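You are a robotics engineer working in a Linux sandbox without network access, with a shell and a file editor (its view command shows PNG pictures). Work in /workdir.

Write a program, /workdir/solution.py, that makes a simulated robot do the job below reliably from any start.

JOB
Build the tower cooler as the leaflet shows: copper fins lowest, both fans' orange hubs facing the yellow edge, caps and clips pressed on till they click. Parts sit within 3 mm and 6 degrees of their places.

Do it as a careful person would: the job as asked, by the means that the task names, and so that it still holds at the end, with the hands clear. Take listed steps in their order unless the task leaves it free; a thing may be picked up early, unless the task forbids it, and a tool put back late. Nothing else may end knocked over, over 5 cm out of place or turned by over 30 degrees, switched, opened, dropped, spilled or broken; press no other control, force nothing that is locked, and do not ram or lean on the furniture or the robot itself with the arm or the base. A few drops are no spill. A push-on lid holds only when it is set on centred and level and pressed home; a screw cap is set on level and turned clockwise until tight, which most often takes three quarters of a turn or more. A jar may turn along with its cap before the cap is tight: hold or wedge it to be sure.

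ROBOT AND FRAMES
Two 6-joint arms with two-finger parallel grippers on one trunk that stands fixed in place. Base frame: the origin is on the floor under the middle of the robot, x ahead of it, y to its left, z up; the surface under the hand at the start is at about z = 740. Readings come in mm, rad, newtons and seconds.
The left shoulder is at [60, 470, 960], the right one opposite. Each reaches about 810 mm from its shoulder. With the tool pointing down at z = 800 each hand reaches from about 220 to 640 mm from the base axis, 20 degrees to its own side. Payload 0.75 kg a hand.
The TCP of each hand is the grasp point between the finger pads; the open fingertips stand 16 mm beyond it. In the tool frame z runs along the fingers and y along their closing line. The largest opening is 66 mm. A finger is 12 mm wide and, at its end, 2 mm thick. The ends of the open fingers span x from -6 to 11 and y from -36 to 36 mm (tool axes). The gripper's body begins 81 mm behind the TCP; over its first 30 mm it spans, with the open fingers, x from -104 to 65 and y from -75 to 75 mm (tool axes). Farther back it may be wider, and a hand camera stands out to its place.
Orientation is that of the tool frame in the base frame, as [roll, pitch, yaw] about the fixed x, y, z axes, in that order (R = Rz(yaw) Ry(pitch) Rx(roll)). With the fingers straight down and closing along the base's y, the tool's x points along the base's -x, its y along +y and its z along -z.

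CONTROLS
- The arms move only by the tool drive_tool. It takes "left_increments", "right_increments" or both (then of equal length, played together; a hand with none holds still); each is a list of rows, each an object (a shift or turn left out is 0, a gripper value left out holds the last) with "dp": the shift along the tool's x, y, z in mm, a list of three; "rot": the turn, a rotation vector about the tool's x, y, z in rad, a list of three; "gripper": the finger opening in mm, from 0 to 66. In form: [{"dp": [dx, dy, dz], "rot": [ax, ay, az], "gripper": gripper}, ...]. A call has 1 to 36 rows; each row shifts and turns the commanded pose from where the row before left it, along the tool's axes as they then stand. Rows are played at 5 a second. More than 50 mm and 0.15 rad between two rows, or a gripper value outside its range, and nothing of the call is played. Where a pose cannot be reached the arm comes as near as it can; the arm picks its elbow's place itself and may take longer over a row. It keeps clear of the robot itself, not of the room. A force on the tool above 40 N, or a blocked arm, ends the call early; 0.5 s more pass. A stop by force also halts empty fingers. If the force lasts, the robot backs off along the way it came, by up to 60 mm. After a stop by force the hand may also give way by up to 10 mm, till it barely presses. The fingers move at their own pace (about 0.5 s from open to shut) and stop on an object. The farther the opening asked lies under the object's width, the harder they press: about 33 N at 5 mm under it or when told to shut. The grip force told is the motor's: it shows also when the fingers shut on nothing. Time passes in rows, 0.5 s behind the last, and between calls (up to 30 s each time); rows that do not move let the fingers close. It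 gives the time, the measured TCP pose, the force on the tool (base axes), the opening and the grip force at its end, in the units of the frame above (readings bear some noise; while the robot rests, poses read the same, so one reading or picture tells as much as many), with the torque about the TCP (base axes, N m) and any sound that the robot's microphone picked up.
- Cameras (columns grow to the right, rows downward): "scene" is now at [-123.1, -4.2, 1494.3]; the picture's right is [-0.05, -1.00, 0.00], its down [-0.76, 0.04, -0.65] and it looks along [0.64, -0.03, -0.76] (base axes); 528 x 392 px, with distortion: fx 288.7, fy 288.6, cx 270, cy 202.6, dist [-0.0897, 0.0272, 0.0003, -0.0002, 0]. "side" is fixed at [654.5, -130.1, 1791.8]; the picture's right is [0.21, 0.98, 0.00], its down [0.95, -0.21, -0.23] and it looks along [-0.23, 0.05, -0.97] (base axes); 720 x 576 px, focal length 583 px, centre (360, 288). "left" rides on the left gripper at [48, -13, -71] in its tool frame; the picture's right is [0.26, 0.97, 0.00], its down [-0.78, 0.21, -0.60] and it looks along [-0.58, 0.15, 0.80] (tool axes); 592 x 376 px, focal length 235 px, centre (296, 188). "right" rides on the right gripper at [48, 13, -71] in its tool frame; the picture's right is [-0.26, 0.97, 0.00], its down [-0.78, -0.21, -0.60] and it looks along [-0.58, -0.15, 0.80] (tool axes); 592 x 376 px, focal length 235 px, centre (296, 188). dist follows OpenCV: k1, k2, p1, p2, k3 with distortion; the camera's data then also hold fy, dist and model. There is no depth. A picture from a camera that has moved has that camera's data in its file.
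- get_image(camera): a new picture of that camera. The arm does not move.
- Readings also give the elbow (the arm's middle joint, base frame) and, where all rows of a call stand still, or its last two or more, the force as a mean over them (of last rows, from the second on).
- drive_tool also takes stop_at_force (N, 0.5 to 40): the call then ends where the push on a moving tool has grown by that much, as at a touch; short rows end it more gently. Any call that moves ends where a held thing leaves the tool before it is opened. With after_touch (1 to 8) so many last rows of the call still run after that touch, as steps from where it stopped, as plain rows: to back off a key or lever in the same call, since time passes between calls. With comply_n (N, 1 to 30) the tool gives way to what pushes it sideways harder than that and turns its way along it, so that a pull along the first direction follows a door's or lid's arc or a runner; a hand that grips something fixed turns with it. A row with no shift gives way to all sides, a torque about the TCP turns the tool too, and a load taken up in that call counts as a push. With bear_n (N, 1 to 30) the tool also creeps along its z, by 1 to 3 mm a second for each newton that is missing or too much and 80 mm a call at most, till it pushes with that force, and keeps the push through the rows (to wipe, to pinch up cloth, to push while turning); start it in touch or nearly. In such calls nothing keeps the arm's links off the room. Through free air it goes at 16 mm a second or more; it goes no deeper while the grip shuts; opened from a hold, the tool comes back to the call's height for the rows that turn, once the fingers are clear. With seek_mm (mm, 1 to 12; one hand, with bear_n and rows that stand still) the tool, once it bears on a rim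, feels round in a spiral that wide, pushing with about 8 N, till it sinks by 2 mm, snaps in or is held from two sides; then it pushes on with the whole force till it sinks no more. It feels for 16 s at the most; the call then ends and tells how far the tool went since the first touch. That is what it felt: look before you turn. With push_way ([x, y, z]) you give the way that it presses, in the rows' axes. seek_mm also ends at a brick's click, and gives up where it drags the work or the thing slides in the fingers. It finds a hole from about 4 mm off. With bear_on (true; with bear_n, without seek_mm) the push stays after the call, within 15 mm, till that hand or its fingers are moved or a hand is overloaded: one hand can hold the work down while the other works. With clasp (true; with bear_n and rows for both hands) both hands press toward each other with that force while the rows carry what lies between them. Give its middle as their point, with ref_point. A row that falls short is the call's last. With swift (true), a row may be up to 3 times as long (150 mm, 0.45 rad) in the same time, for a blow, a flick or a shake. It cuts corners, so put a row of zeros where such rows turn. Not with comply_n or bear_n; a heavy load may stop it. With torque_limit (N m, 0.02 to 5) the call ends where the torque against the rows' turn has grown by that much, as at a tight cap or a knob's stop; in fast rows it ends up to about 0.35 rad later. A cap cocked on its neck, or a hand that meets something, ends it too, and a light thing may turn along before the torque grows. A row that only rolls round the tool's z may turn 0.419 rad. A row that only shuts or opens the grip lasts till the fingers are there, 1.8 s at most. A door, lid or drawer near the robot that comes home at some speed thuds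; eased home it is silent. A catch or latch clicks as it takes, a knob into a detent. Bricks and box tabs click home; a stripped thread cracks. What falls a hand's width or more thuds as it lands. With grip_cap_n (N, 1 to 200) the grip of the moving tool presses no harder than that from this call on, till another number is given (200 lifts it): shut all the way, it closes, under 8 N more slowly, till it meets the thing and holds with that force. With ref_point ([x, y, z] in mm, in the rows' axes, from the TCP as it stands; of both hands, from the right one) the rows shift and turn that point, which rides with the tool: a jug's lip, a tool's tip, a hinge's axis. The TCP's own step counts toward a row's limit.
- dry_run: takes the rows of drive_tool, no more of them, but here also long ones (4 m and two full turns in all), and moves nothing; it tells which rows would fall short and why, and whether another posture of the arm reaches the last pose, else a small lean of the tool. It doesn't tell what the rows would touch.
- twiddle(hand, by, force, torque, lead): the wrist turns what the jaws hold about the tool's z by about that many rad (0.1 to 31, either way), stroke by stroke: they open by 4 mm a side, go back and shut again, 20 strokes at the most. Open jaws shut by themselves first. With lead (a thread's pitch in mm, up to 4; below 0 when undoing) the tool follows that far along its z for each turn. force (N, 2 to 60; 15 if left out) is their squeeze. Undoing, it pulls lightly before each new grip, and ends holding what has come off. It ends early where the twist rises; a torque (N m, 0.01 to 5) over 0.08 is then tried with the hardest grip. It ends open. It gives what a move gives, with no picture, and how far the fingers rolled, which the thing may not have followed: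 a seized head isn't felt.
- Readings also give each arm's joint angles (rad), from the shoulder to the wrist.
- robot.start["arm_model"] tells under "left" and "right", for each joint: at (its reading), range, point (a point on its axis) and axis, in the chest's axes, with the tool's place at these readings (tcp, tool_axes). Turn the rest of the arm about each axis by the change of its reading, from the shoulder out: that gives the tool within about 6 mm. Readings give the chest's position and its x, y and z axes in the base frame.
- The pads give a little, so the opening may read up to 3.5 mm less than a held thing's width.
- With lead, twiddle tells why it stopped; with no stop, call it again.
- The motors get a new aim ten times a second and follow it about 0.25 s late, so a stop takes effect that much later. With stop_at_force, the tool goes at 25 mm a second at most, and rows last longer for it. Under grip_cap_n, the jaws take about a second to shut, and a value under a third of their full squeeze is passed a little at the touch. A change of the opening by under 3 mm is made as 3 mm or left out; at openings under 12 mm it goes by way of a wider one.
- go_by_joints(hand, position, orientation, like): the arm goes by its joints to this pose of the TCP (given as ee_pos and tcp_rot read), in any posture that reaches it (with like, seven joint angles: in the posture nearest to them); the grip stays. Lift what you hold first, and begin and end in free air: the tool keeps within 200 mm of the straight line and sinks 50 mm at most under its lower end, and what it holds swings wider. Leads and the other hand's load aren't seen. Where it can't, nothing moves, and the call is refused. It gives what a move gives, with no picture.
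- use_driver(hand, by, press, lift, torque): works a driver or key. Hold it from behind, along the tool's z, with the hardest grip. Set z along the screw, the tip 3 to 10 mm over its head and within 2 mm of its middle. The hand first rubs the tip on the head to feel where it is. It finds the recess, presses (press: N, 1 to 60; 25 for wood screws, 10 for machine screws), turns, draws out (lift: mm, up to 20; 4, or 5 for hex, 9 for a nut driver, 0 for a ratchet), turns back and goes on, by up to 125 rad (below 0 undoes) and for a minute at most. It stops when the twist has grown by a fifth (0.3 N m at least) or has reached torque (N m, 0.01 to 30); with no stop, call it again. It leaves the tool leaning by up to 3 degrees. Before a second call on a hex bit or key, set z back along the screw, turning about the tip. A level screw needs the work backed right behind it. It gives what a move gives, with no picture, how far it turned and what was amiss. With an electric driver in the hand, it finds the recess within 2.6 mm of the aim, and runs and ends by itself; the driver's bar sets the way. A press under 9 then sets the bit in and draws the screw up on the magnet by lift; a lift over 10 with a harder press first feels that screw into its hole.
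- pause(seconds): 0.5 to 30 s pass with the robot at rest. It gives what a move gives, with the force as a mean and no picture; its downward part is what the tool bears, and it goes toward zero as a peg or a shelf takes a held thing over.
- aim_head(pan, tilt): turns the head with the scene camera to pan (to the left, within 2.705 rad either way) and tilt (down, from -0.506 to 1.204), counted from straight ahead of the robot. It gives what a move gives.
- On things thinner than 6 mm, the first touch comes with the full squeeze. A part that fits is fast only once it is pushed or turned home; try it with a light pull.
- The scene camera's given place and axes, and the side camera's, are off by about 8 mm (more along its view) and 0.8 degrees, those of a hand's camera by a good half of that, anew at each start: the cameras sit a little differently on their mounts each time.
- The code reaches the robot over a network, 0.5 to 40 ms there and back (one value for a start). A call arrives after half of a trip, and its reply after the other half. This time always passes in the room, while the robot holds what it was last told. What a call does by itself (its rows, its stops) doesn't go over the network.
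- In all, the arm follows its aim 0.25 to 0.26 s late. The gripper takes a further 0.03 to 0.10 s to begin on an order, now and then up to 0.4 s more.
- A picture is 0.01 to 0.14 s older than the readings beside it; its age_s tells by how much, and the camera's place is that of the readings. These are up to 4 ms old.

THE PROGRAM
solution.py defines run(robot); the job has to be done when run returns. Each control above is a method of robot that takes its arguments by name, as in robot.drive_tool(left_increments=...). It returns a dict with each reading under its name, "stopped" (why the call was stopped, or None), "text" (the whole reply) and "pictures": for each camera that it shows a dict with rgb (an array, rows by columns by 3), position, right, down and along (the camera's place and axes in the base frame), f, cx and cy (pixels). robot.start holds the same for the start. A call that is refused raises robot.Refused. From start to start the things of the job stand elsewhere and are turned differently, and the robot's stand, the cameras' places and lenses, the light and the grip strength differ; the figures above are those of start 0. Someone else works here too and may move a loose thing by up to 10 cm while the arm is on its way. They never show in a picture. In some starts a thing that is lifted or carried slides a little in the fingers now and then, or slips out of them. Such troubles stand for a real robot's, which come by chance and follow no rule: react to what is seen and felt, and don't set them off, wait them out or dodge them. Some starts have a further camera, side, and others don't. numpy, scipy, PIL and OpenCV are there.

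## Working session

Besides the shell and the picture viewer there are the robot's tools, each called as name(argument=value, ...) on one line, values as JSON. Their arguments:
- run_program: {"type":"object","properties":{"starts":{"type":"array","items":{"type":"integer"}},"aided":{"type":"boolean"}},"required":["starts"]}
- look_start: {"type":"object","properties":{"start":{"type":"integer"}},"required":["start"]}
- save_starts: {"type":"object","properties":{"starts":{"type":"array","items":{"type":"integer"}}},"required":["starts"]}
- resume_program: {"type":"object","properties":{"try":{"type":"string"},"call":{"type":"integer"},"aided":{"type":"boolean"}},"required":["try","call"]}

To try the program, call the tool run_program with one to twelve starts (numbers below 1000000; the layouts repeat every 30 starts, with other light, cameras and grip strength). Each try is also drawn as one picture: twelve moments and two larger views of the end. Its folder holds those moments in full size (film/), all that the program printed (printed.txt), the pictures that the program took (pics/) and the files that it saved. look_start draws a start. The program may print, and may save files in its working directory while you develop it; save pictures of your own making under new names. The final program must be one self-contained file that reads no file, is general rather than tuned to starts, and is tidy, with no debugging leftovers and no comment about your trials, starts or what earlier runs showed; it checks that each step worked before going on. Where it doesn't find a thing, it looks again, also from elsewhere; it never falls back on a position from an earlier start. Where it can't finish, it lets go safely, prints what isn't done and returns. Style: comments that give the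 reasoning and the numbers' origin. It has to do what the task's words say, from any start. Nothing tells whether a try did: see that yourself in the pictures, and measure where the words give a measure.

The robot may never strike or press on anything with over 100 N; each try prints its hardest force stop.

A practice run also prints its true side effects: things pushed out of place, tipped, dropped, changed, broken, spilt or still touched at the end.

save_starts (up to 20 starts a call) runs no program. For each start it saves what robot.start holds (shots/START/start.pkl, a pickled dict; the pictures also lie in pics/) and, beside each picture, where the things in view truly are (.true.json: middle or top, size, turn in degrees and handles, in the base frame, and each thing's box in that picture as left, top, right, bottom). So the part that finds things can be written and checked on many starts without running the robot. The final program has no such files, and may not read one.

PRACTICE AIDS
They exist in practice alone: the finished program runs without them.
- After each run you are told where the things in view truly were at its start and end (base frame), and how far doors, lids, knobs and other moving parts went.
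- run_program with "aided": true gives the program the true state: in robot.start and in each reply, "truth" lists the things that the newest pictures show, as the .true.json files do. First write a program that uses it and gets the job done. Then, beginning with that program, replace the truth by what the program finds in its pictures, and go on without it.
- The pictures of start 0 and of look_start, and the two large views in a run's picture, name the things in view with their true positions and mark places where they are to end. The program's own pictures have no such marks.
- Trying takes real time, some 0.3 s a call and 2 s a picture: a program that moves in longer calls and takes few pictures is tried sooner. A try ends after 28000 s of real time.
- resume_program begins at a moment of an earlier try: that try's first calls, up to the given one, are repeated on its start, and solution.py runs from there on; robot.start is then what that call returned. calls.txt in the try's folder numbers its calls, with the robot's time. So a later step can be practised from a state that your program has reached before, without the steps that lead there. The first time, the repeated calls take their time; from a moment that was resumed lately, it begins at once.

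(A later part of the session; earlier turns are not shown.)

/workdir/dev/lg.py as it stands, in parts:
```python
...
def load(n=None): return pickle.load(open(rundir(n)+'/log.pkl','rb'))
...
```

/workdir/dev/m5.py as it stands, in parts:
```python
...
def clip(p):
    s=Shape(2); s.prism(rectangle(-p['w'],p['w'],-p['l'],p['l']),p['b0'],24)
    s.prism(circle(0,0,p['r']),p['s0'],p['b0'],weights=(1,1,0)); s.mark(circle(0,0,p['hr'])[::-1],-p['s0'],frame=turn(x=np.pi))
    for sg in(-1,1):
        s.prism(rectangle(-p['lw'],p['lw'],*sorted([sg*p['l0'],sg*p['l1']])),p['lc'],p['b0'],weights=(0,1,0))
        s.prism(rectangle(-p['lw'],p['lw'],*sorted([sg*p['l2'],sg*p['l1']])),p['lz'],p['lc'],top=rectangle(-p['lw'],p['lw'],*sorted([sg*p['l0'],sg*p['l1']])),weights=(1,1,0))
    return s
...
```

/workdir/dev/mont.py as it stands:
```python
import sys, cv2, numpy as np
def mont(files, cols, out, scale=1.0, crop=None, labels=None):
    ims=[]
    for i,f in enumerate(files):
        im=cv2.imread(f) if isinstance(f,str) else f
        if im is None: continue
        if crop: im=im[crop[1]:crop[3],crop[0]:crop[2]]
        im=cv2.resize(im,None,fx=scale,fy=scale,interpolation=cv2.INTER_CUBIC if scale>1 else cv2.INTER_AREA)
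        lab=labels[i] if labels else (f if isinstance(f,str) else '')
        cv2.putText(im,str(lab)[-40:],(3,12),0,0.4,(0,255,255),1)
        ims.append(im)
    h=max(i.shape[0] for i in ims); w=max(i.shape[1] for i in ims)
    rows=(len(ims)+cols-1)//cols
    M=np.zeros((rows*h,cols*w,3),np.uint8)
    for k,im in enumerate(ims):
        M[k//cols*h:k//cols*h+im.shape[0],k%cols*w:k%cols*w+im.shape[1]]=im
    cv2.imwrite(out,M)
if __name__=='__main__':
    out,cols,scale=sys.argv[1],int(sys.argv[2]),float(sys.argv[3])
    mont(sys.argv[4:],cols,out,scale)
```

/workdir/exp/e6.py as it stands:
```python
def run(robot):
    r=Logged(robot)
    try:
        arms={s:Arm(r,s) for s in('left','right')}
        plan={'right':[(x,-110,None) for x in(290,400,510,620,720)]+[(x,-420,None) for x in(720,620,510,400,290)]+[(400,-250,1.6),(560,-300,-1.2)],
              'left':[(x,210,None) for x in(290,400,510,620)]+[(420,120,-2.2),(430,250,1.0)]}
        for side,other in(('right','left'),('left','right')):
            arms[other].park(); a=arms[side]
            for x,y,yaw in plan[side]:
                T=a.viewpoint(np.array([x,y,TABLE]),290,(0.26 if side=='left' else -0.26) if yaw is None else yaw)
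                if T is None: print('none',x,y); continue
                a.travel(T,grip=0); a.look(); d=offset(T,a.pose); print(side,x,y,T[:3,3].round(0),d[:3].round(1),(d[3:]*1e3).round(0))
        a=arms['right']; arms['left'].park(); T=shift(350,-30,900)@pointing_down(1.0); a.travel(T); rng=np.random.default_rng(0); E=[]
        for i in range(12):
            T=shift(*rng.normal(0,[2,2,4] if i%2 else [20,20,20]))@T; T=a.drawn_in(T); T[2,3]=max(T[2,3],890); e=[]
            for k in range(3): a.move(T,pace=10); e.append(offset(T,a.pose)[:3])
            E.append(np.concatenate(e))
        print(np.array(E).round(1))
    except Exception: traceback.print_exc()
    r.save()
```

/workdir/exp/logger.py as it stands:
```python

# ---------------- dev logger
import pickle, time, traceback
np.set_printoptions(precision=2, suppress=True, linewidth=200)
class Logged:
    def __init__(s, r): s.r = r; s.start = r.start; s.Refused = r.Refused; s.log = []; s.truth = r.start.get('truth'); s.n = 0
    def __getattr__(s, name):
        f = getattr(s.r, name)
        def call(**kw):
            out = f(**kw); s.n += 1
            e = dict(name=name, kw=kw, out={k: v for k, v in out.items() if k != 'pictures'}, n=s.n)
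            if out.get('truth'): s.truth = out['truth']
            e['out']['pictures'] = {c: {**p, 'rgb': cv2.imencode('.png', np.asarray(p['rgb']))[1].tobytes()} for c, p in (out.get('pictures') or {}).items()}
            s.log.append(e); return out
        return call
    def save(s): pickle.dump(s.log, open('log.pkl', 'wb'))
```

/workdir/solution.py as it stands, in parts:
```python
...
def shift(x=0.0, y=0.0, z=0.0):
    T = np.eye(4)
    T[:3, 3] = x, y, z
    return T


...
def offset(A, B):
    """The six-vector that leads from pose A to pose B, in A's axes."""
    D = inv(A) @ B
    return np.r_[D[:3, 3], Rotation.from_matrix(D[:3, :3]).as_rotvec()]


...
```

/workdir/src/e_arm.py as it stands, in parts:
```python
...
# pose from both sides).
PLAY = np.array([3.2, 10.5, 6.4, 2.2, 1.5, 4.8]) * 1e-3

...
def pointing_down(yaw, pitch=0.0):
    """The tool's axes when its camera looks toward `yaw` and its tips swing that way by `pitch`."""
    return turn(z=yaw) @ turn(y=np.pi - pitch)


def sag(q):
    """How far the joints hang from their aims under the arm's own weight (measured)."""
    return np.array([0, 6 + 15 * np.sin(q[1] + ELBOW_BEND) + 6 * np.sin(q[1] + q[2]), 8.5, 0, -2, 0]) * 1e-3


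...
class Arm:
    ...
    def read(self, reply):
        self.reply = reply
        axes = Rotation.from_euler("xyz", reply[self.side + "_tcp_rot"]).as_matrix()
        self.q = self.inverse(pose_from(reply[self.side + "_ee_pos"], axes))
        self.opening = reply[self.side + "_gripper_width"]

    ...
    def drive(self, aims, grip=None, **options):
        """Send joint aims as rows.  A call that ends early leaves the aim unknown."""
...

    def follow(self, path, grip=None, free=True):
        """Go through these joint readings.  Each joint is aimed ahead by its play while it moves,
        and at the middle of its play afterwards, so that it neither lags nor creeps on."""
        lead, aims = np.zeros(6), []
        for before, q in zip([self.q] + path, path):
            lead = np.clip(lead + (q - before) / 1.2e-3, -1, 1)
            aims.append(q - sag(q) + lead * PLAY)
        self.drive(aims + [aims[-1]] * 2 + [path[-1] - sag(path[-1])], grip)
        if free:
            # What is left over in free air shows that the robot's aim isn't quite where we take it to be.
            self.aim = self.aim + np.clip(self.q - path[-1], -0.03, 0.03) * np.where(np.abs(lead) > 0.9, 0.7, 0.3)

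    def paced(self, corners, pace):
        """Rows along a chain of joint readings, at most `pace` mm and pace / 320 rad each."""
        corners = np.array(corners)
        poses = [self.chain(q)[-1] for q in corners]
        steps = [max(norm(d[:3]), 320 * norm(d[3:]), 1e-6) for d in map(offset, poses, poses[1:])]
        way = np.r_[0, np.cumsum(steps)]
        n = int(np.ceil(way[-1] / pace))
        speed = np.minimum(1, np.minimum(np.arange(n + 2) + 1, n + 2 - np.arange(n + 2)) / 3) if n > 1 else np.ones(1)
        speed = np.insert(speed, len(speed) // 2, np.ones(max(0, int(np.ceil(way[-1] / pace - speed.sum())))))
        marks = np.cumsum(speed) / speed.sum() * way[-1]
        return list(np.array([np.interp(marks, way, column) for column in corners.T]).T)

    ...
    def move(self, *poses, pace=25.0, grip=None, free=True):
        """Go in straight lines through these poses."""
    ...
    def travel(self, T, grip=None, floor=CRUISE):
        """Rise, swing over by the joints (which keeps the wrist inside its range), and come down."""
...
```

```bash
cd /workdir
python - <<'EOF'
s=open('/workdir/src/e_arm.py').read()
a=s.index('    def follow('); b=s.index('    def paced(')
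s=s[:a]+'''    def follow(self, path, grip=None, free=True):
        """Go through these joint readings.  A joint that has to move is aimed ahead by its play;
        one that hasn't is aimed at the middle of its play, where friction holds it still."""
        lead, aims = np.zeros(6), []
        for before, q in zip([self.q] + path, path):
            lead = np.clip(lead + (q - before) / 1e-3, -1, 1)
            aims.append(q - sag(q) + np.rint(lead * 0.7) * PLAY)
        self.drive(aims + [aims[-1]] * (len(aims) > 2), grip)
        if free:
            # What is left over in free air shows that the robot's aim isn't quite where we take it to be.
            self.aim = self.aim + 0.7 * np.clip(self.q - path[-1], -0.03, 0.03) * (np.abs(lead) > 0.7)

'''+s[b:]
s=s.replace("PLAY = np.array([3.2, 10.5, 6.4, 2.2, 1.5, 4.8]) * 1e-3","PLAY = np.array([3.5, 11.5, 6.0, 2.5, 1.0, 4.5]) * 1e-3")
open('/workdir/src/e_arm.py','w').write(s)
s=open('/workdir/exp/e6.py').read()
a=s.index("        for i in range(12):"); b=s.index("    except")
s=s[:a]+'''        for i in range(8):
            T=shift(330+rng.normal(0,15),-35+rng.normal(0,15),900)@pointing_down(1.0); e=[]
            a.travel(shift(*rng.normal(0,20,2),30)@T)
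            for h in (12,8,6,4.5,3,2,-5): U=shift(z=h)@T; a.move(U,pace=15); e.append(offset(U,a.pose)[:3])
            E.append(e)
        print(np.sqrt((np.array(E)**2).mean(0)).T.round(1))
'''+s[b:]
s=s.replace("; d=offset(T,a.pose); print(side,x,y,T[:3,3].round(0),d[:3].round(1),(d[3:]*1e3).round(0))","")
open('/workdir/exp/e6.py','w').write(s)
EOF
cat src/[a-e]_*.py exp/logger.py exp/e6.py > solution.py
cat > dev/rl.py <<'EOF'
import pickle,glob,sys,cv2,numpy as np
sys.path.insert(0,'/workdir/dev')
from mont import mont
def rdir(n,st=None):
    L=sorted(glob.glob('/workdir/runs/%03d_start%s'%(n,'*' if st is None else st))); return L[0]
def rlog(n,st=None):
    L=pickle.load(open(rdir(n,st)+'/log.pkl','rb'))
    for e in L:
        for p in e['out'].get('pictures',{}).values(): p['rgb']=cv2.imdecode(np.frombuffer(p['rgb'],np.uint8),1)
    return L
def rpics(L): return [(e['n'],e['kw']['camera'],e['out']['pictures'][e['kw']['camera']]) for e in L if e['name']=='get_image']
def bgr(p): return np.ascontiguousarray(p['rgb'][:,:,::-1])
EOF
python - <<'EOF'
import sys; sys.path.insert(0,'/workdir/dev')
from rl import *
P=rpics(rlog(8))[2:]; mont([bgr(p)[:250] for n,c,p in P],3,'/workdir/v/a.png',1,labels=[f'{n}{c}' for n,c,p in P])
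EOF
```

```text
(no output)
```

View /workdir/v/a.png

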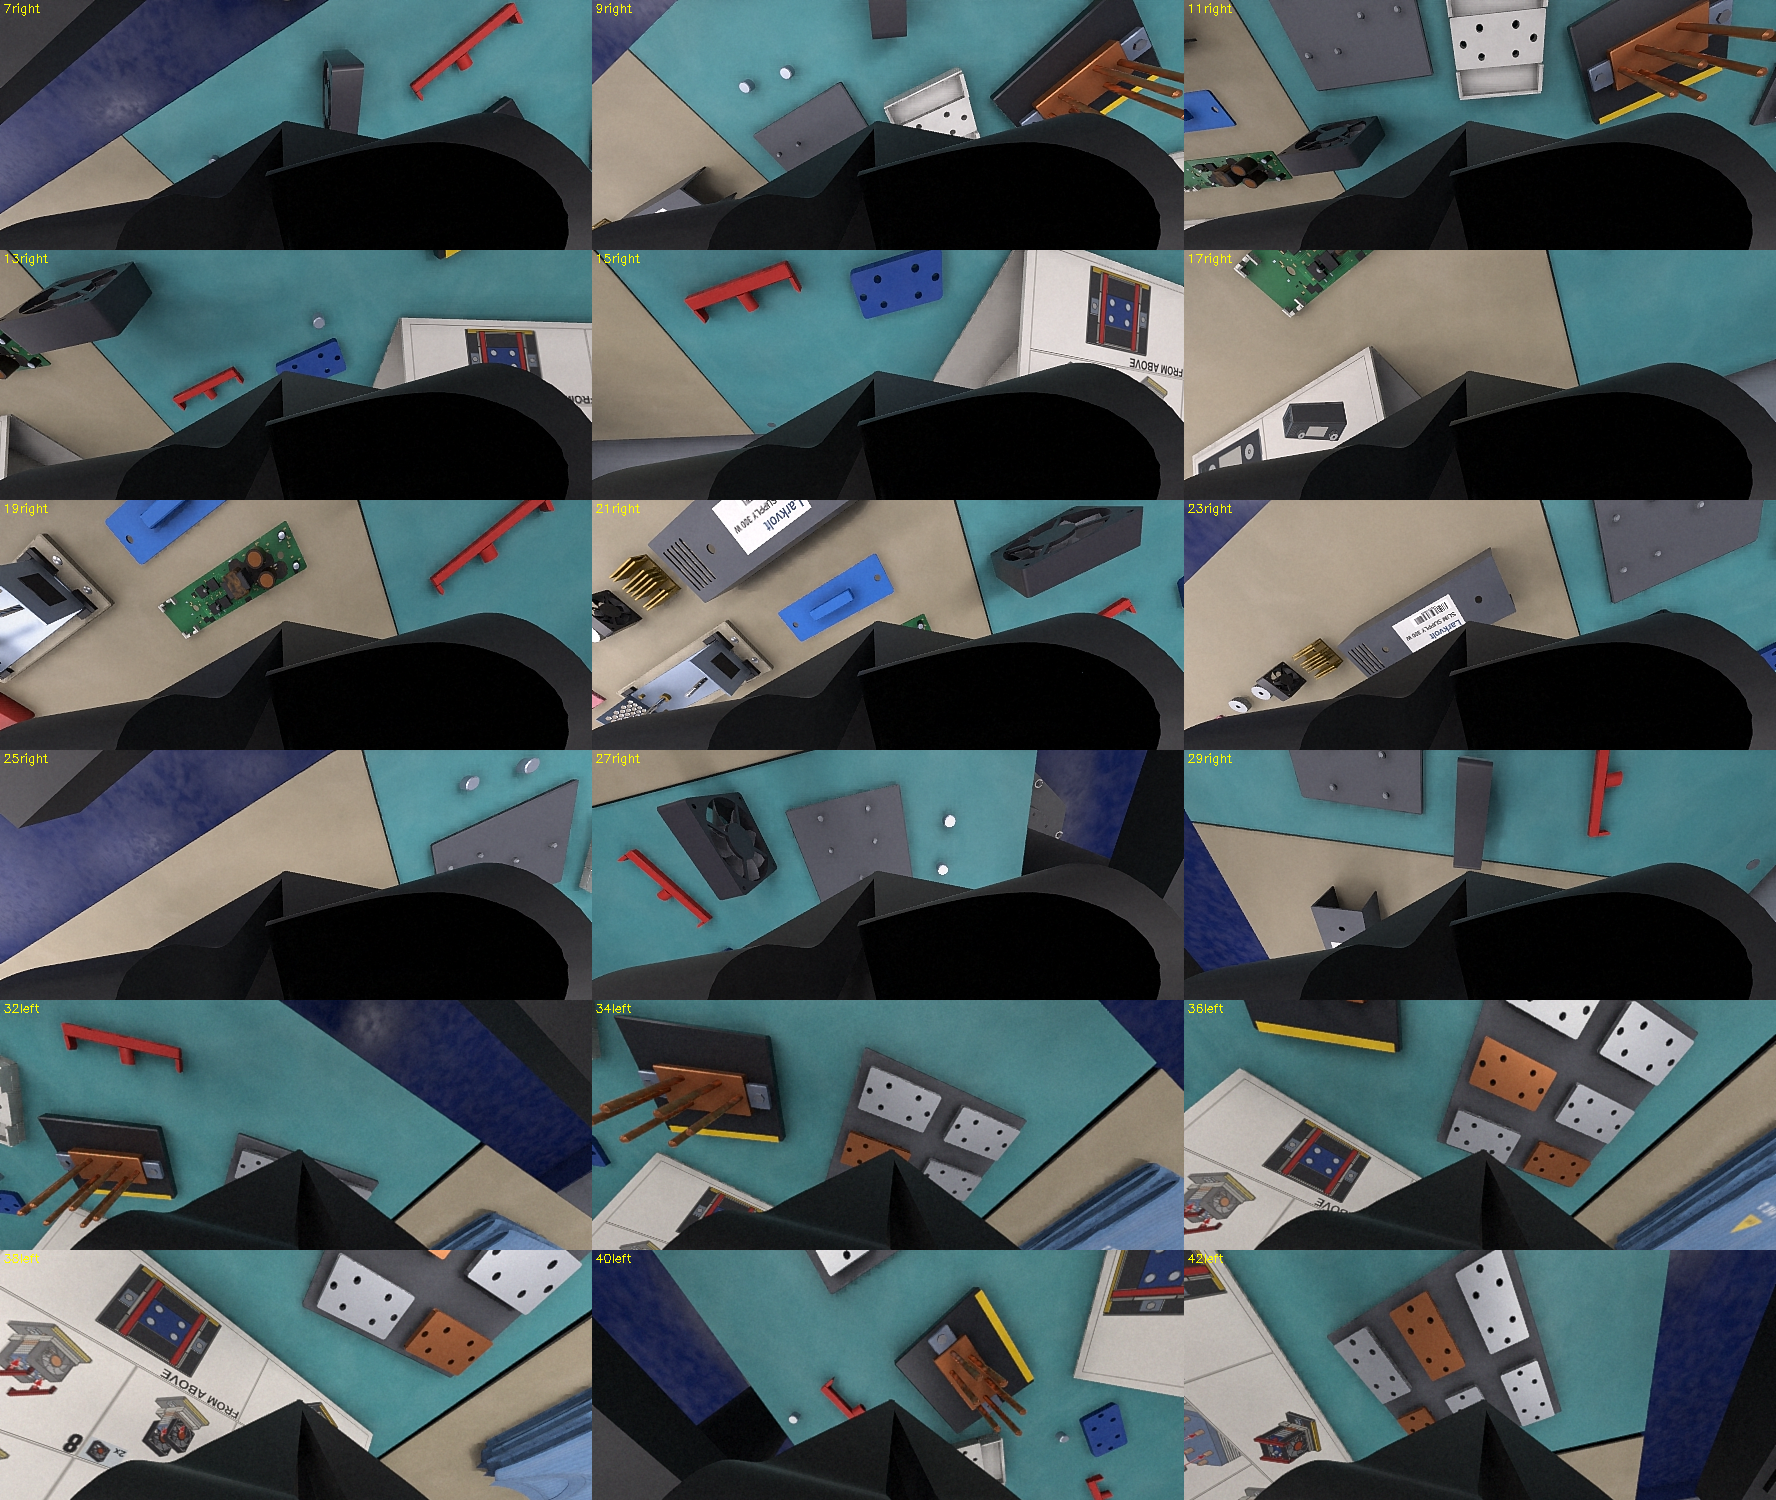

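```bash
cd /workdir && python - <<'EOF'
s=open('/workdir/exp/e6.py').read()
a=s.index("        plan="); b=s.index("        for side,other")
s=s[:a]+'''        plan={'right':[(x,-110,None) for x in(300,420,540,670)]+[(x,-380,None) for x in(670,540,420,300)]+[(400,-270,1.7),(450,-80,1.7),(520,-380,-1.2)],
              'left':[(x,170,None) for x in(300,420,540,650)]+[(400,60,-1.8),(430,250,1.0)]}
'''+s[b:]
s=s.replace(",290,(0.26 if side=='left' else -0.26)",",370,(-0.2 if side=='left' else 0.2)").replace("range(8)","range(4)")
open('/workdir/exp/e6.py','w').write(s)
EOF
cat src/[a-e]_*.py exp/logger.py exp/e6.py > solution.py
```

```text
(no output)
```

run_program(starts=[0,5,12,19,26,27,28,18], aided=true)

```text
start 0: the program ran to its end; ended at 93 s after 74 calls; force stops 0; side effects: none; picture: runs/013_start0/film.png
truly, at the start (base frame, mm): cooler core middle [403.0, -77.0, 796.0], turned -84.0 degrees; fan cradle middle [518.0, -254.0, 751.0], turned -66.0 degrees; copper fin pack middle [432.0, 110.0, 759.0], turned -79.0 degrees; copper fin pack middle [485.0, 231.0, 759.0], turned -79.0 degrees; aluminium fin pack middle [338.0, 202.0, 759.0], turned -79.0 degrees; aluminium fin pack middle [506.0, 125.0, 759.0], turned -79.0 degrees; aluminium fin pack middle [359.0, 96.0, 759.0], turned -79.0 degrees; aluminium fin pack middle [411.0, 216.0, 759.0], turned -79.0 degrees; top cover middle [566.0, -87.0, 744.0], turned 158.0 degrees; cooler fan middle [311.0, -354.0, 780.0], turned -81.0 degrees; cooler fan middle [697.0, -383.0, 780.0], turned -149.0 degrees; pipe cap middle [460.0, -477.0, 754.0], turned -30.0 degrees; pipe cap middle [699.0, -233.0, 746.0], turned 47.0 degrees; pipe cap middle [387.0, -494.0, 746.0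], turned -125.0 degrees; pipe cap middle [360.0, -434.0, 746.0], turned -169.0 degrees; fan clip middle [461.0, -392.0, 754.0], turned 172.0 degrees
truly, at the end (base frame, mm): cooler core middle [403.0, -77.0, 796.0], turned -84.0 degrees; fan cradle middle [518.0, -254.0, 751.0], turned -66.0 degrees; copper fin pack middle [432.0, 110.0, 759.0], turned -79.0 degrees; copper fin pack middle [485.0, 231.0, 759.0], turned -79.0 degrees; aluminium fin pack middle [338.0, 202.0, 759.0], turned -79.0 degrees; aluminium fin pack middle [506.0, 125.0, 759.0], turned -79.0 degrees; aluminium fin pack middle [359.0, 96.0, 759.0], turned -79.0 degrees; aluminium fin pack middle [411.0, 216.0, 759.0], turned -79.0 degrees; top cover middle [566.0, -87.0, 744.0], turned 158.0 degrees; cooler fan middle [311.0, -354.0, 780.0], turned -81.0 degrees; cooler fan middle [697.0, -383.0, 780.0], turned -149.0 degrees; pipe cap middle [460.0, -477.0, 754.0], turned -30.0 degrees; pipe cap middle [699.0, -233.0, 746.0], turned 47.0 degrees; pipe cap middle [387.0, -494.0, 746.0], turned -125.0 degrees; pipe cap middle [360.0, -434.0, 746.0], turned -169.0 degrees; fan clip middle [461.0, -392.0, 754.0], turned 172.0 degrees
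[[0.9 0.7 0.3 0.4 0.5 0.8 0.7]
 [0.6 0.4 0.7 0.9 0.5 0.8 0.4]
 [0.8 0.8 0.9 0.6 0.6 1.2 0.8]]

start 5: the program ran to its end; ended at 92 s after 74 calls; force stops 0; side effects: none; picture: runs/013_start5/film.png
truly, at the start (base frame, mm): cooler core middle [383.0, 85.0, 796.0], turned -90.0 degrees; fan cradle middle [318.0, -66.0, 751.0], turned -96.0 degrees; copper fin pack middle [508.0, 258.0, 759.0], turned -84.0 degrees; copper fin pack middle [572.0, 373.0, 759.0], turned -84.0 degrees; aluminium fin pack middle [422.0, 358.0, 759.0], turned -84.0 degrees; aluminium fin pack middle [582.0, 266.0, 759.0], turned -84.0 degrees; aluminium fin pack middle [433.0, 250.0, 759.0], turned -84.0 degrees; aluminium fin pack middle [497.0, 365.0, 759.0], turned -84.0 degrees; top cover middle [272.0, -222.0, 744.0], turned -114.0 degrees; cooler fan middle [522.0, -267.0, 780.0], turned -87.0 degrees; cooler fan middle [536.0, -180.0, 780.0], turned 165.0 degrees; pipe cap middle [603.0, -40.0, 746.0], turned -95.0 degrees; pipe cap middle [438.0, -17.0, 746.0], turned -9.0 degrees; pipe cap middle [561.0, 52.0, 746.0], turned 78.0 degrees; pipe cap middle [437.0, -49.0, 746.0], turned -7.0 degrees; fan clip middle [298.0, -185.0, 752.0], turned 68.0 degrees
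truly, at the end (base frame, mm): cooler core middle [383.0, 85.0, 796.0], turned -90.0 degrees; fan cradle middle [318.0, -66.0, 751.0], turned -96.0 degrees; copper fin pack middle [508.0, 258.0, 759.0], turned -84.0 degrees; copper fin pack middle [572.0, 373.0, 759.0], turned -84.0 degrees; aluminium fin pack middle [422.0, 358.0, 759.0], turned -84.0 degrees; aluminium fin pack middle [582.0, 266.0, 759.0], turned -84.0 degrees; aluminium fin pack middle [433.0, 250.0, 759.0], turned -84.0 degrees; aluminium fin pack middle [497.0, 365.0, 759.0], turned -84.0 degrees; top cover middle [272.0, -222.0, 744.0], turned -114.0 degrees; cooler fan middle [522.0, -267.0, 780.0], turned -87.0 degrees; cooler fan middle [536.0, -180.0, 780.0], turned 165.0 degrees; pipe cap middle [603.0, -40.0, 746.0], turned -95.0 degrees; pipe cap middle [438.0, -17.0, 746.0], turned -9.0 degrees; pipe cap middle [561.0, 52.0, 746.0], turned 78.0 degrees; pipe cap middle [437.0, -49.0, 746.0], turned -7.0 degrees; fan clip middle [298.0, -185.0, 752.0], turned 68.0 degrees
[[1.  0.4 0.6 0.9 0.8 0.4 0.6]
 [0.9 0.9 0.6 0.6 0.5 0.2 0.4]
 [0.6 0.6 0.8 1.  1.  0.3 1.8]]

start 12: the program ran to its end; ended at 93 s after 74 calls; force stops 0; side effects: none; picture: runs/013_start12/film.png
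truly, at the start (base frame, mm): cooler core middle [512.0, 31.0, 796.0], turned -87.0 degrees; fan cradle middle [435.0, -129.0, 751.0], turned -152.0 degrees; copper fin pack middle [430.0, 188.0, 759.0], turned -102.0 degrees; copper fin pack middle [525.0, 279.0, 759.0], turned -102.0 degrees; aluminium fin pack middle [378.0, 309.0, 759.0], turned -102.0 degrees; aluminium fin pack middle [503.0, 173.0, 759.0], turned -102.0 degrees; aluminium fin pack middle [356.0, 203.0, 759.0], turned -102.0 degrees; aluminium fin pack middle [452.0, 294.0, 759.0], turned -102.0 degrees; top cover middle [593.0, -112.0, 744.0], turned 144.0 degrees; cooler fan middle [671.0, -270.0, 780.0], turned -99.0 degrees; cooler fan middle [612.0, -255.0, 780.0], turned -109.0 degrees; pipe cap middle [345.0, -85.0, 746.0], turned -128.0 degrees; pipe cap middle [310.0, -164.0, 746.0], turned 82.0 degrees; pipe cap middle [719.0, -320.0, 746.0], turned 22.0 degrees; pipe cap middle [338.0, -214.0, 746.0], turned 100.0 degrees; fan clip middle [628.0, -166.0, 746.0], turned 109.0 degrees
truly, at the end (base frame, mm): cooler core middle [512.0, 31.0, 796.0], turned -87.0 degrees; fan cradle middle [435.0, -129.0, 751.0], turned -152.0 degrees; copper fin pack middle [430.0, 188.0, 759.0], turned -102.0 degrees; copper fin pack middle [525.0, 279.0, 759.0], turned -102.0 degrees; aluminium fin pack middle [378.0, 309.0, 759.0], turned -102.0 degrees; aluminium fin pack middle [503.0, 173.0, 759.0], turned -102.0 degrees; aluminium fin pack middle [356.0, 203.0, 759.0], turned -102.0 degrees; aluminium fin pack middle [452.0, 294.0, 759.0], turned -102.0 degrees; top cover middle [593.0, -112.0, 744.0], turned 144.0 degrees; cooler fan middle [671.0, -270.0, 780.0], turned -99.0 degrees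; cooler fan middle [612.0, -255.0, 780.0], turned -109.0 degrees; pipe cap middle [345.0, -85.0, 746.0], turned -128.0 degrees; pipe cap middle [310.0, -164.0, 746.0], turned 82.0 degrees; pipe cap middle [719.0, -320.0, 746.0], turned 22.0 degrees; pipe cap middle [338.0, -214.0, 746.0], turned 100.0 degrees; fan clip middle [628.0, -166.0, 746.0], turned 109.0 degrees
[[0.7 0.3 0.5 0.5 1.1 0.8 0.6]
 [1.6 0.9 0.4 0.2 0.7 0.5 0.9]
 [1.1 0.7 1.2 0.5 1.1 0.8 1.1]]

start 19: the program ran to its end; ended at 92 s after 74 calls; force stops 0; side effects: none; picture: runs/013_start19/film.png
truly, at the start (base frame, mm): cooler core middle [355.0, -71.0, 796.0], turned 32.0 degrees; fan cradle middle [325.0, -247.0, 751.0], turned -89.0 degrees; copper fin pack middle [464.0, 109.0, 759.0], turned -76.0 degrees; copper fin pack middle [510.0, 232.0, 759.0], turned -76.0 degrees; aluminium fin pack middle [365.0, 195.0, 759.0], turned -76.0 degrees; aluminium fin pack middle [537.0, 127.0, 759.0], turned -76.0 degrees; aluminium fin pack middle [392.0, 90.0, 759.0], turned -76.0 degrees; aluminium fin pack middle [438.0, 214.0, 759.0], turned -76.0 degrees; top cover middle [640.0, -406.0, 744.0], turned 21.0 degrees; cooler fan middle [499.0, -229.0, 780.0], turned -130.0 degrees; cooler fan middle [503.0, -107.0, 780.0], turned -153.0 degrees; pipe cap middle [422.0, -444.0, 754.0], turned 42.0 degrees; pipe cap middle [405.0, -209.0, 746.0], turned -111.0 degrees; pipe cap middle [491.0, -433.0, 746.0], turned -60.0 degrees; pipe cap middle [572.0, -66.0, 746.0], turned 26.0 degrees; fan clip middle [488.0, -509.0, 746.0], turned -81.0 degrees
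truly, at the end (base frame, mm): cooler core middle [313.0, -91.0, 796.0], turned 33.0 degrees; fan cradle middle [325.0, -247.0, 751.0], turned -89.0 degrees; copper fin pack middle [464.0, 109.0, 759.0], turned -76.0 degrees; copper fin pack middle [510.0, 232.0, 759.0], turned -76.0 degrees; aluminium fin pack middle [365.0, 195.0, 759.0], turned -76.0 degrees; aluminium fin pack middle [537.0, 127.0, 759.0], turned -76.0 degrees; aluminium fin pack middle [392.0, 90.0, 759.0], turned -76.0 degrees; aluminium fin pack middle [438.0, 214.0, 759.0], turned -76.0 degrees; top cover middle [640.0, -406.0, 744.0], turned 21.0 degrees; cooler fan middle [499.0, -229.0, 780.0], turned -130.0 degrees; cooler fan middle [503.0, -107.0, 780.0], turned -153.0 degrees; pipe cap middle [422.0, -444.0, 754.0], turned 42.0 degrees; pipe cap middle [405.0, -209.0, 746.0], turned -111.0 degrees; pipe cap middle [491.0, -433.0, 746.0], turned -60.0 degrees; pipe cap middle [572.0, -66.0, 746.0], turned 26.0 degrees; fan clip middle [488.0, -509.0, 746.0], turned -81.0 degrees
[[0.3 0.4 0.2 1.  0.3 1.1 0.3]
 [1.5 0.6 0.8 0.8 0.5 0.9 0.6]
 [1.2 1.2 0.7 1.5 0.7 1.2 1.3]]

start 26: the program ran to its end; ended at 90 s after 74 calls; force stops 0; side effects: none; picture: runs/013_start26/film.png
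truly, at the start (base frame, mm): cooler core middle [462.0, -34.0, 796.0], turned -93.0 degrees; fan cradle middle [610.0, -23.0, 751.0], turned -3.0 degrees; copper fin pack middle [445.0, 144.0, 759.0], turned -80.0 degrees; copper fin pack middle [500.0, 263.0, 759.0], turned -80.0 degrees; aluminium fin pack middle [352.0, 237.0, 759.0], turned -80.0 degrees; aluminium fin pack middle [519.0, 157.0, 759.0], turned -80.0 degrees; aluminium fin pack middle [371.0, 131.0, 759.0], turned -80.0 degrees; aluminium fin pack middle [426.0, 250.0, 759.0], turned -80.0 degrees; top cover middle [568.0, -398.0, 744.0], turned 132.0 degrees; cooler fan middle [370.0, -172.0, 780.0], turned -12.0 degrees; cooler fan middle [692.0, -295.0, 780.0], turned -123.0 degrees; pipe cap middle [582.0, -180.0, 746.0], turned 66.0 degrees; pipe cap middle [488.0, -190.0, 746.0], turned 174.0 degrees; pipe cap middle [346.0, -426.0, 746.0], turned -6.0 degrees; pipe cap middle [620.0, -178.0, 746.0], turned -5.0 degrees; fan clip middle [288.0, -5.0, 746.0], turned 178.0 degrees
truly, at the end (base frame, mm): cooler core middle [462.0, -34.0, 796.0], turned -93.0 degrees; fan cradle middle [610.0, -23.0, 751.0], turned -3.0 degrees; copper fin pack middle [445.0, 144.0, 759.0], turned -80.0 degrees; copper fin pack middle [500.0, 263.0, 759.0], turned -80.0 degrees; aluminium fin pack middle [352.0, 237.0, 759.0], turned -80.0 degrees; aluminium fin pack middle [519.0, 157.0, 759.0], turned -80.0 degrees; aluminium fin pack middle [371.0, 131.0, 759.0], turned -80.0 degrees; aluminium fin pack middle [426.0, 250.0, 759.0], turned -80.0 degrees; top cover middle [568.0, -398.0, 744.0], turned 132.0 degrees; cooler fan middle [370.0, -172.0, 780.0], turned -12.0 degrees; cooler fan middle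 [692.0, -295.0, 780.0], turned -123.0 degrees; pipe cap middle [582.0, -180.0, 746.0], turned 66.0 degrees; pipe cap middle [488.0, -190.0, 746.0], turned 174.0 degrees; pipe cap middle [346.0, -426.0, 746.0], turned -6.0 degrees; pipe cap middle [620.0, -178.0, 746.0], turned -5.0 degrees; fan clip middle [288.0, -5.0, 746.0], turned 178.0 degrees
[[0.6 0.9 0.1 0.7 0.7 0.5 0.6]
 [2.5 1.  0.5 0.7 0.4 0.4 0.3]
 [1.1 0.8 1.2 1.3 0.6 1.1 2.6]]

start 27: the program ran to its end; ended at 90 s after 74 calls; force stops 0; side effects: none; picture: runs/013_start27/film.png
truly, at the start (base frame, mm): cooler core middle [546.0, 22.0, 796.0], turned -179.0 degrees; fan cradle middle [453.0, -144.0, 751.0], turned -92.0 degrees; copper fin pack middle [393.0, 164.0, 759.0], turned -97.0 degrees; copper fin pack middle [481.0, 261.0, 759.0], turned -97.0 degrees; aluminium fin pack middle [332.0, 281.0, 759.0], turned -97.0 degrees; aluminium fin pack middle [467.0, 154.0, 759.0], turned -97.0 degrees; aluminium fin pack middle [318.0, 174.0, 759.0], turned -97.0 degrees; aluminium fin pack middle [407.0, 271.0, 759.0], turned -97.0 degrees; top cover middle [389.0, -5.0, 744.0], turned -129.0 degrees; cooler fan middle [578.0, -168.0, 780.0], turned -45.0 degrees; cooler fan middle [587.0, -362.0, 780.0], turned -31.0 degrees; pipe cap middle [290.0, -203.0, 746.0], turned -142.0 degrees; pipe cap middle [375.0, -332.0, 746.0], turned -95.0 degrees; pipe cap middle [651.0, -217.0, 746.0], turned 131.0 degrees; pipe cap middle [598.0, -280.0, 746.0], turned -111.0 degrees; fan clip middle [429.0, -278.0, 754.0], turned 87.0 degrees
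truly, at the end (base frame, mm): cooler core middle [546.0, 22.0, 796.0], turned -179.0 degrees; fan cradle middle [453.0, -144.0, 751.0], turned -92.0 degrees; copper fin pack middle [393.0, 164.0, 759.0], turned -97.0 degrees; copper fin pack middle [481.0, 261.0, 759.0], turned -97.0 degrees; aluminium fin pack middle [332.0, 281.0, 759.0], turned -97.0 degrees; aluminium fin pack middle [467.0, 154.0, 759.0], turned -97.0 degrees; aluminium fin pack middle [318.0, 174.0, 759.0], turned -97.0 degrees; aluminium fin pack middle [407.0, 271.0, 759.0], turned -97.0 degrees; top cover middle [389.0, -5.0, 744.0], turned -129.0 degrees; cooler fan middle [578.0, -168.0, 780.0], turned -45.0 degrees; cooler fan middle [587.0, -362.0, 780.0], turned -31.0 degrees; pipe cap middle [290.0, -203.0, 746.0], turned -142.0 degrees; pipe cap middle [375.0, -332.0, 746.0], turned -95.0 degrees; pipe cap middle [651.0, -217.0, 746.0], turned 131.0 degrees; pipe cap middle [598.0, -280.0, 746.0], turned -111.0 degrees; fan clip middle [429.0, -278.0, 754.0], turned 87.0 degrees
[[0.8 0.3 1.2 0.7 1.2 0.8 0.7]
 [0.4 0.4 0.6 0.6 0.3 0.3 0.1]
 [0.4 0.7 1.4 0.4 1.2 1.1 2.5]]

start 28: the program ran to its end; ended at 90 s after 74 calls; force stops 0; side effects: none; picture: runs/013_start28/film.png
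truly, at the start (base frame, mm): cooler core middle [504.0, 59.0, 796.0], turned 71.0 degrees; fan cradle middle [324.0, -60.0, 751.0], turned 131.0 degrees; copper fin pack middle [428.0, 259.0, 759.0], turned -112.0 degrees; copper fin pack middle [537.0, 332.0, 759.0], turned -112.0 degrees; aluminium fin pack middle [398.0, 388.0, 759.0], turned -112.0 degrees; aluminium fin pack middle [497.0, 232.0, 759.0], turned -112.0 degrees; aluminium fin pack middle [358.0, 287.0, 759.0], turned -112.0 degrees; aluminium fin pack middle [468.0, 360.0, 759.0], turned -112.0 degrees; top cover middle [539.0, -97.0, 744.0], turned -104.0 degrees; cooler fan middle [531.0, -236.0, 780.0], turned 44.0 degrees; cooler fan middle [439.0, -99.0, 780.0], turned 114.0 degrees; pipe cap middle [392.0, -330.0, 746.0], turned -159.0 degrees; pipe cap middle [378.0, -264.0, 754.0], turned 44.0 degrees; pipe cap middle [546.0, -97.0, 754.0], turned 17.0 degrees; pipe cap middle [275.0, -170.0, 746.0], turned -145.0 degrees; fan clip middle [679.0, -201.0, 746.0], turned 128.0 degrees
truly, at the end (base frame, mm): cooler core middle [504.0, 59.0, 796.0], turned 71.0 degrees; fan cradle middle [324.0, -60.0, 751.0], turned 131.0 degrees; copper fin pack middle [428.0, 259.0, 759.0], turned -112.0 degrees; copper fin pack middle [537.0, 332.0, 759.0], turned -112.0 degrees; aluminium fin pack middle [398.0, 388.0, 759.0], turned -112.0 degrees; aluminium fin pack middle [497.0, 232.0, 759.0], turned -112.0 degrees; aluminium fin pack middle [358.0, 287.0, 759.0], turned -112.0 degrees; aluminium fin pack middle [468.0, 360.0, 759.0], turned -112.0 degrees; top cover middle [539.0, -97.0, 744.0], turned -104.0 degrees; cooler fan middle [531.0, -236.0, 780.0], turned 44.0 degrees; cooler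 fan middle [439.0, -99.0, 780.0], turned 114.0 degrees; pipe cap middle [392.0, -330.0, 746.0], turned -159.0 degrees; pipe cap middle [378.0, -264.0, 754.0], turned 44.0 degrees; pipe cap middle [546.0, -97.0, 754.0], turned 17.0 degrees; pipe cap middle [275.0, -170.0, 746.0], turned -145.0 degrees; fan clip middle [679.0, -201.0, 746.0], turned 128.0 degrees
[[1.4 1.  0.5 1.2 0.8 0.6 1.1]
 [1.2 0.6 0.4 0.3 0.6 0.5 0.7]
 [1.1 1.  0.8 0.6 1.2 0.8 1. ]]

start 18: the program ran to its end; ended at 90 s after 74 calls; force stops 0; side effects: none; picture: runs/013_start18/film.png
truly, at the start (base frame, mm): cooler core middle [380.0, 10.0, 796.0], turned 2.0 degrees; fan cradle middle [357.0, -134.0, 751.0], turned 97.0 degrees; copper fin pack middle [502.0, 204.0, 759.0], turned -104.0 degrees; copper fin pack middle [601.0, 291.0, 759.0], turned -104.0 degrees; aluminium fin pack middle [455.0, 327.0, 759.0], turned -104.0 degrees; aluminium fin pack middle [575.0, 186.0, 759.0], turned -104.0 degrees; aluminium fin pack middle [429.0, 222.0, 759.0], turned -104.0 degrees; aluminium fin pack middle [528.0, 309.0, 759.0], turned -104.0 degrees; top cover middle [678.0, -308.0, 744.0], turned 131.0 degrees; cooler fan middle [642.0, -133.0, 780.0], turned -156.0 degrees; cooler fan middle [568.0, -10.0, 780.0], turned -160.0 degrees; pipe cap middle [667.0, -275.0, 754.0], turned 30.0 degrees; pipe cap middle [576.0, -134.0, 746.0], turned -103.0 degrees; pipe cap middle [482.0, -120.0, 746.0], turned -153.0 degrees; pipe cap middle [618.0, 38.0, 746.0], turned -175.0 degrees; fan clip middle [464.0, -379.0, 750.0], turned -59.0 degrees
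truly, at the end (base frame, mm): cooler core middle [380.0, 10.0, 796.0], turned 2.0 degrees; fan cradle middle [357.0, -134.0, 751.0], turned 97.0 degrees; copper fin pack middle [502.0, 204.0, 759.0], turned -104.0 degrees; copper fin pack middle [601.0, 291.0, 759.0], turned -104.0 degrees; aluminium fin pack middle [455.0, 327.0, 759.0], turned -104.0 degrees; aluminium fin pack middle [575.0, 186.0, 759.0], turned -104.0 degrees; aluminium fin pack middle [429.0, 222.0, 759.0], turned -104.0 degrees; aluminium fin pack middle [528.0, 309.0, 759.0], turned -104.0 degrees; top cover middle [678.0, -308.0, 744.0], turned 131.0 degrees; cooler fan middle [642.0, -133.0, 780.0], turned -156.0 degrees; cooler fan middle [568.0, -10.0, 780.0], turned -160.0 degrees; pipe cap middle [667.0, -275.0, 754.0], turned 30.0 degrees; pipe cap middle [576.0, -134.0, 746.0], turned -103.0 degrees; pipe cap middle [482.0, -120.0, 746.0], turned -153.0 degrees; pipe cap middle [618.0, 38.0, 746.0], turned -175.0 degrees; fan clip middle [464.0, -379.0, 750.0], turned -59.0 degrees
[[0.9 0.4 0.3 0.7 0.6 0.4 0.3]
 [2.3 0.8 1.  0.8 0.2 0.6 0.6]
 [0.7 1.  0.7 0.7 1.  0.4 1.4]]
```

```bash
cd /workdir && python - <<'EOF'
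import sys; sys.path.insert(0,'/workdir/dev')
from rl import *
ims=[];lab=[]
for st,idx in((0,(1,5,6,12,13,8)),(19,(1,2,5,6,7,13)),(18,(2,3,4,5,9,14))):
    P=rpics(rlog(13,st))[2:]
    for i in idx: ims.append(bgr(P[i][2])[:230]); lab.append(f'{st}:{i}')
mont(ims,3,'/workdir/v/a.png',1,labels=lab)
EOF
```

```text
(no output)
```

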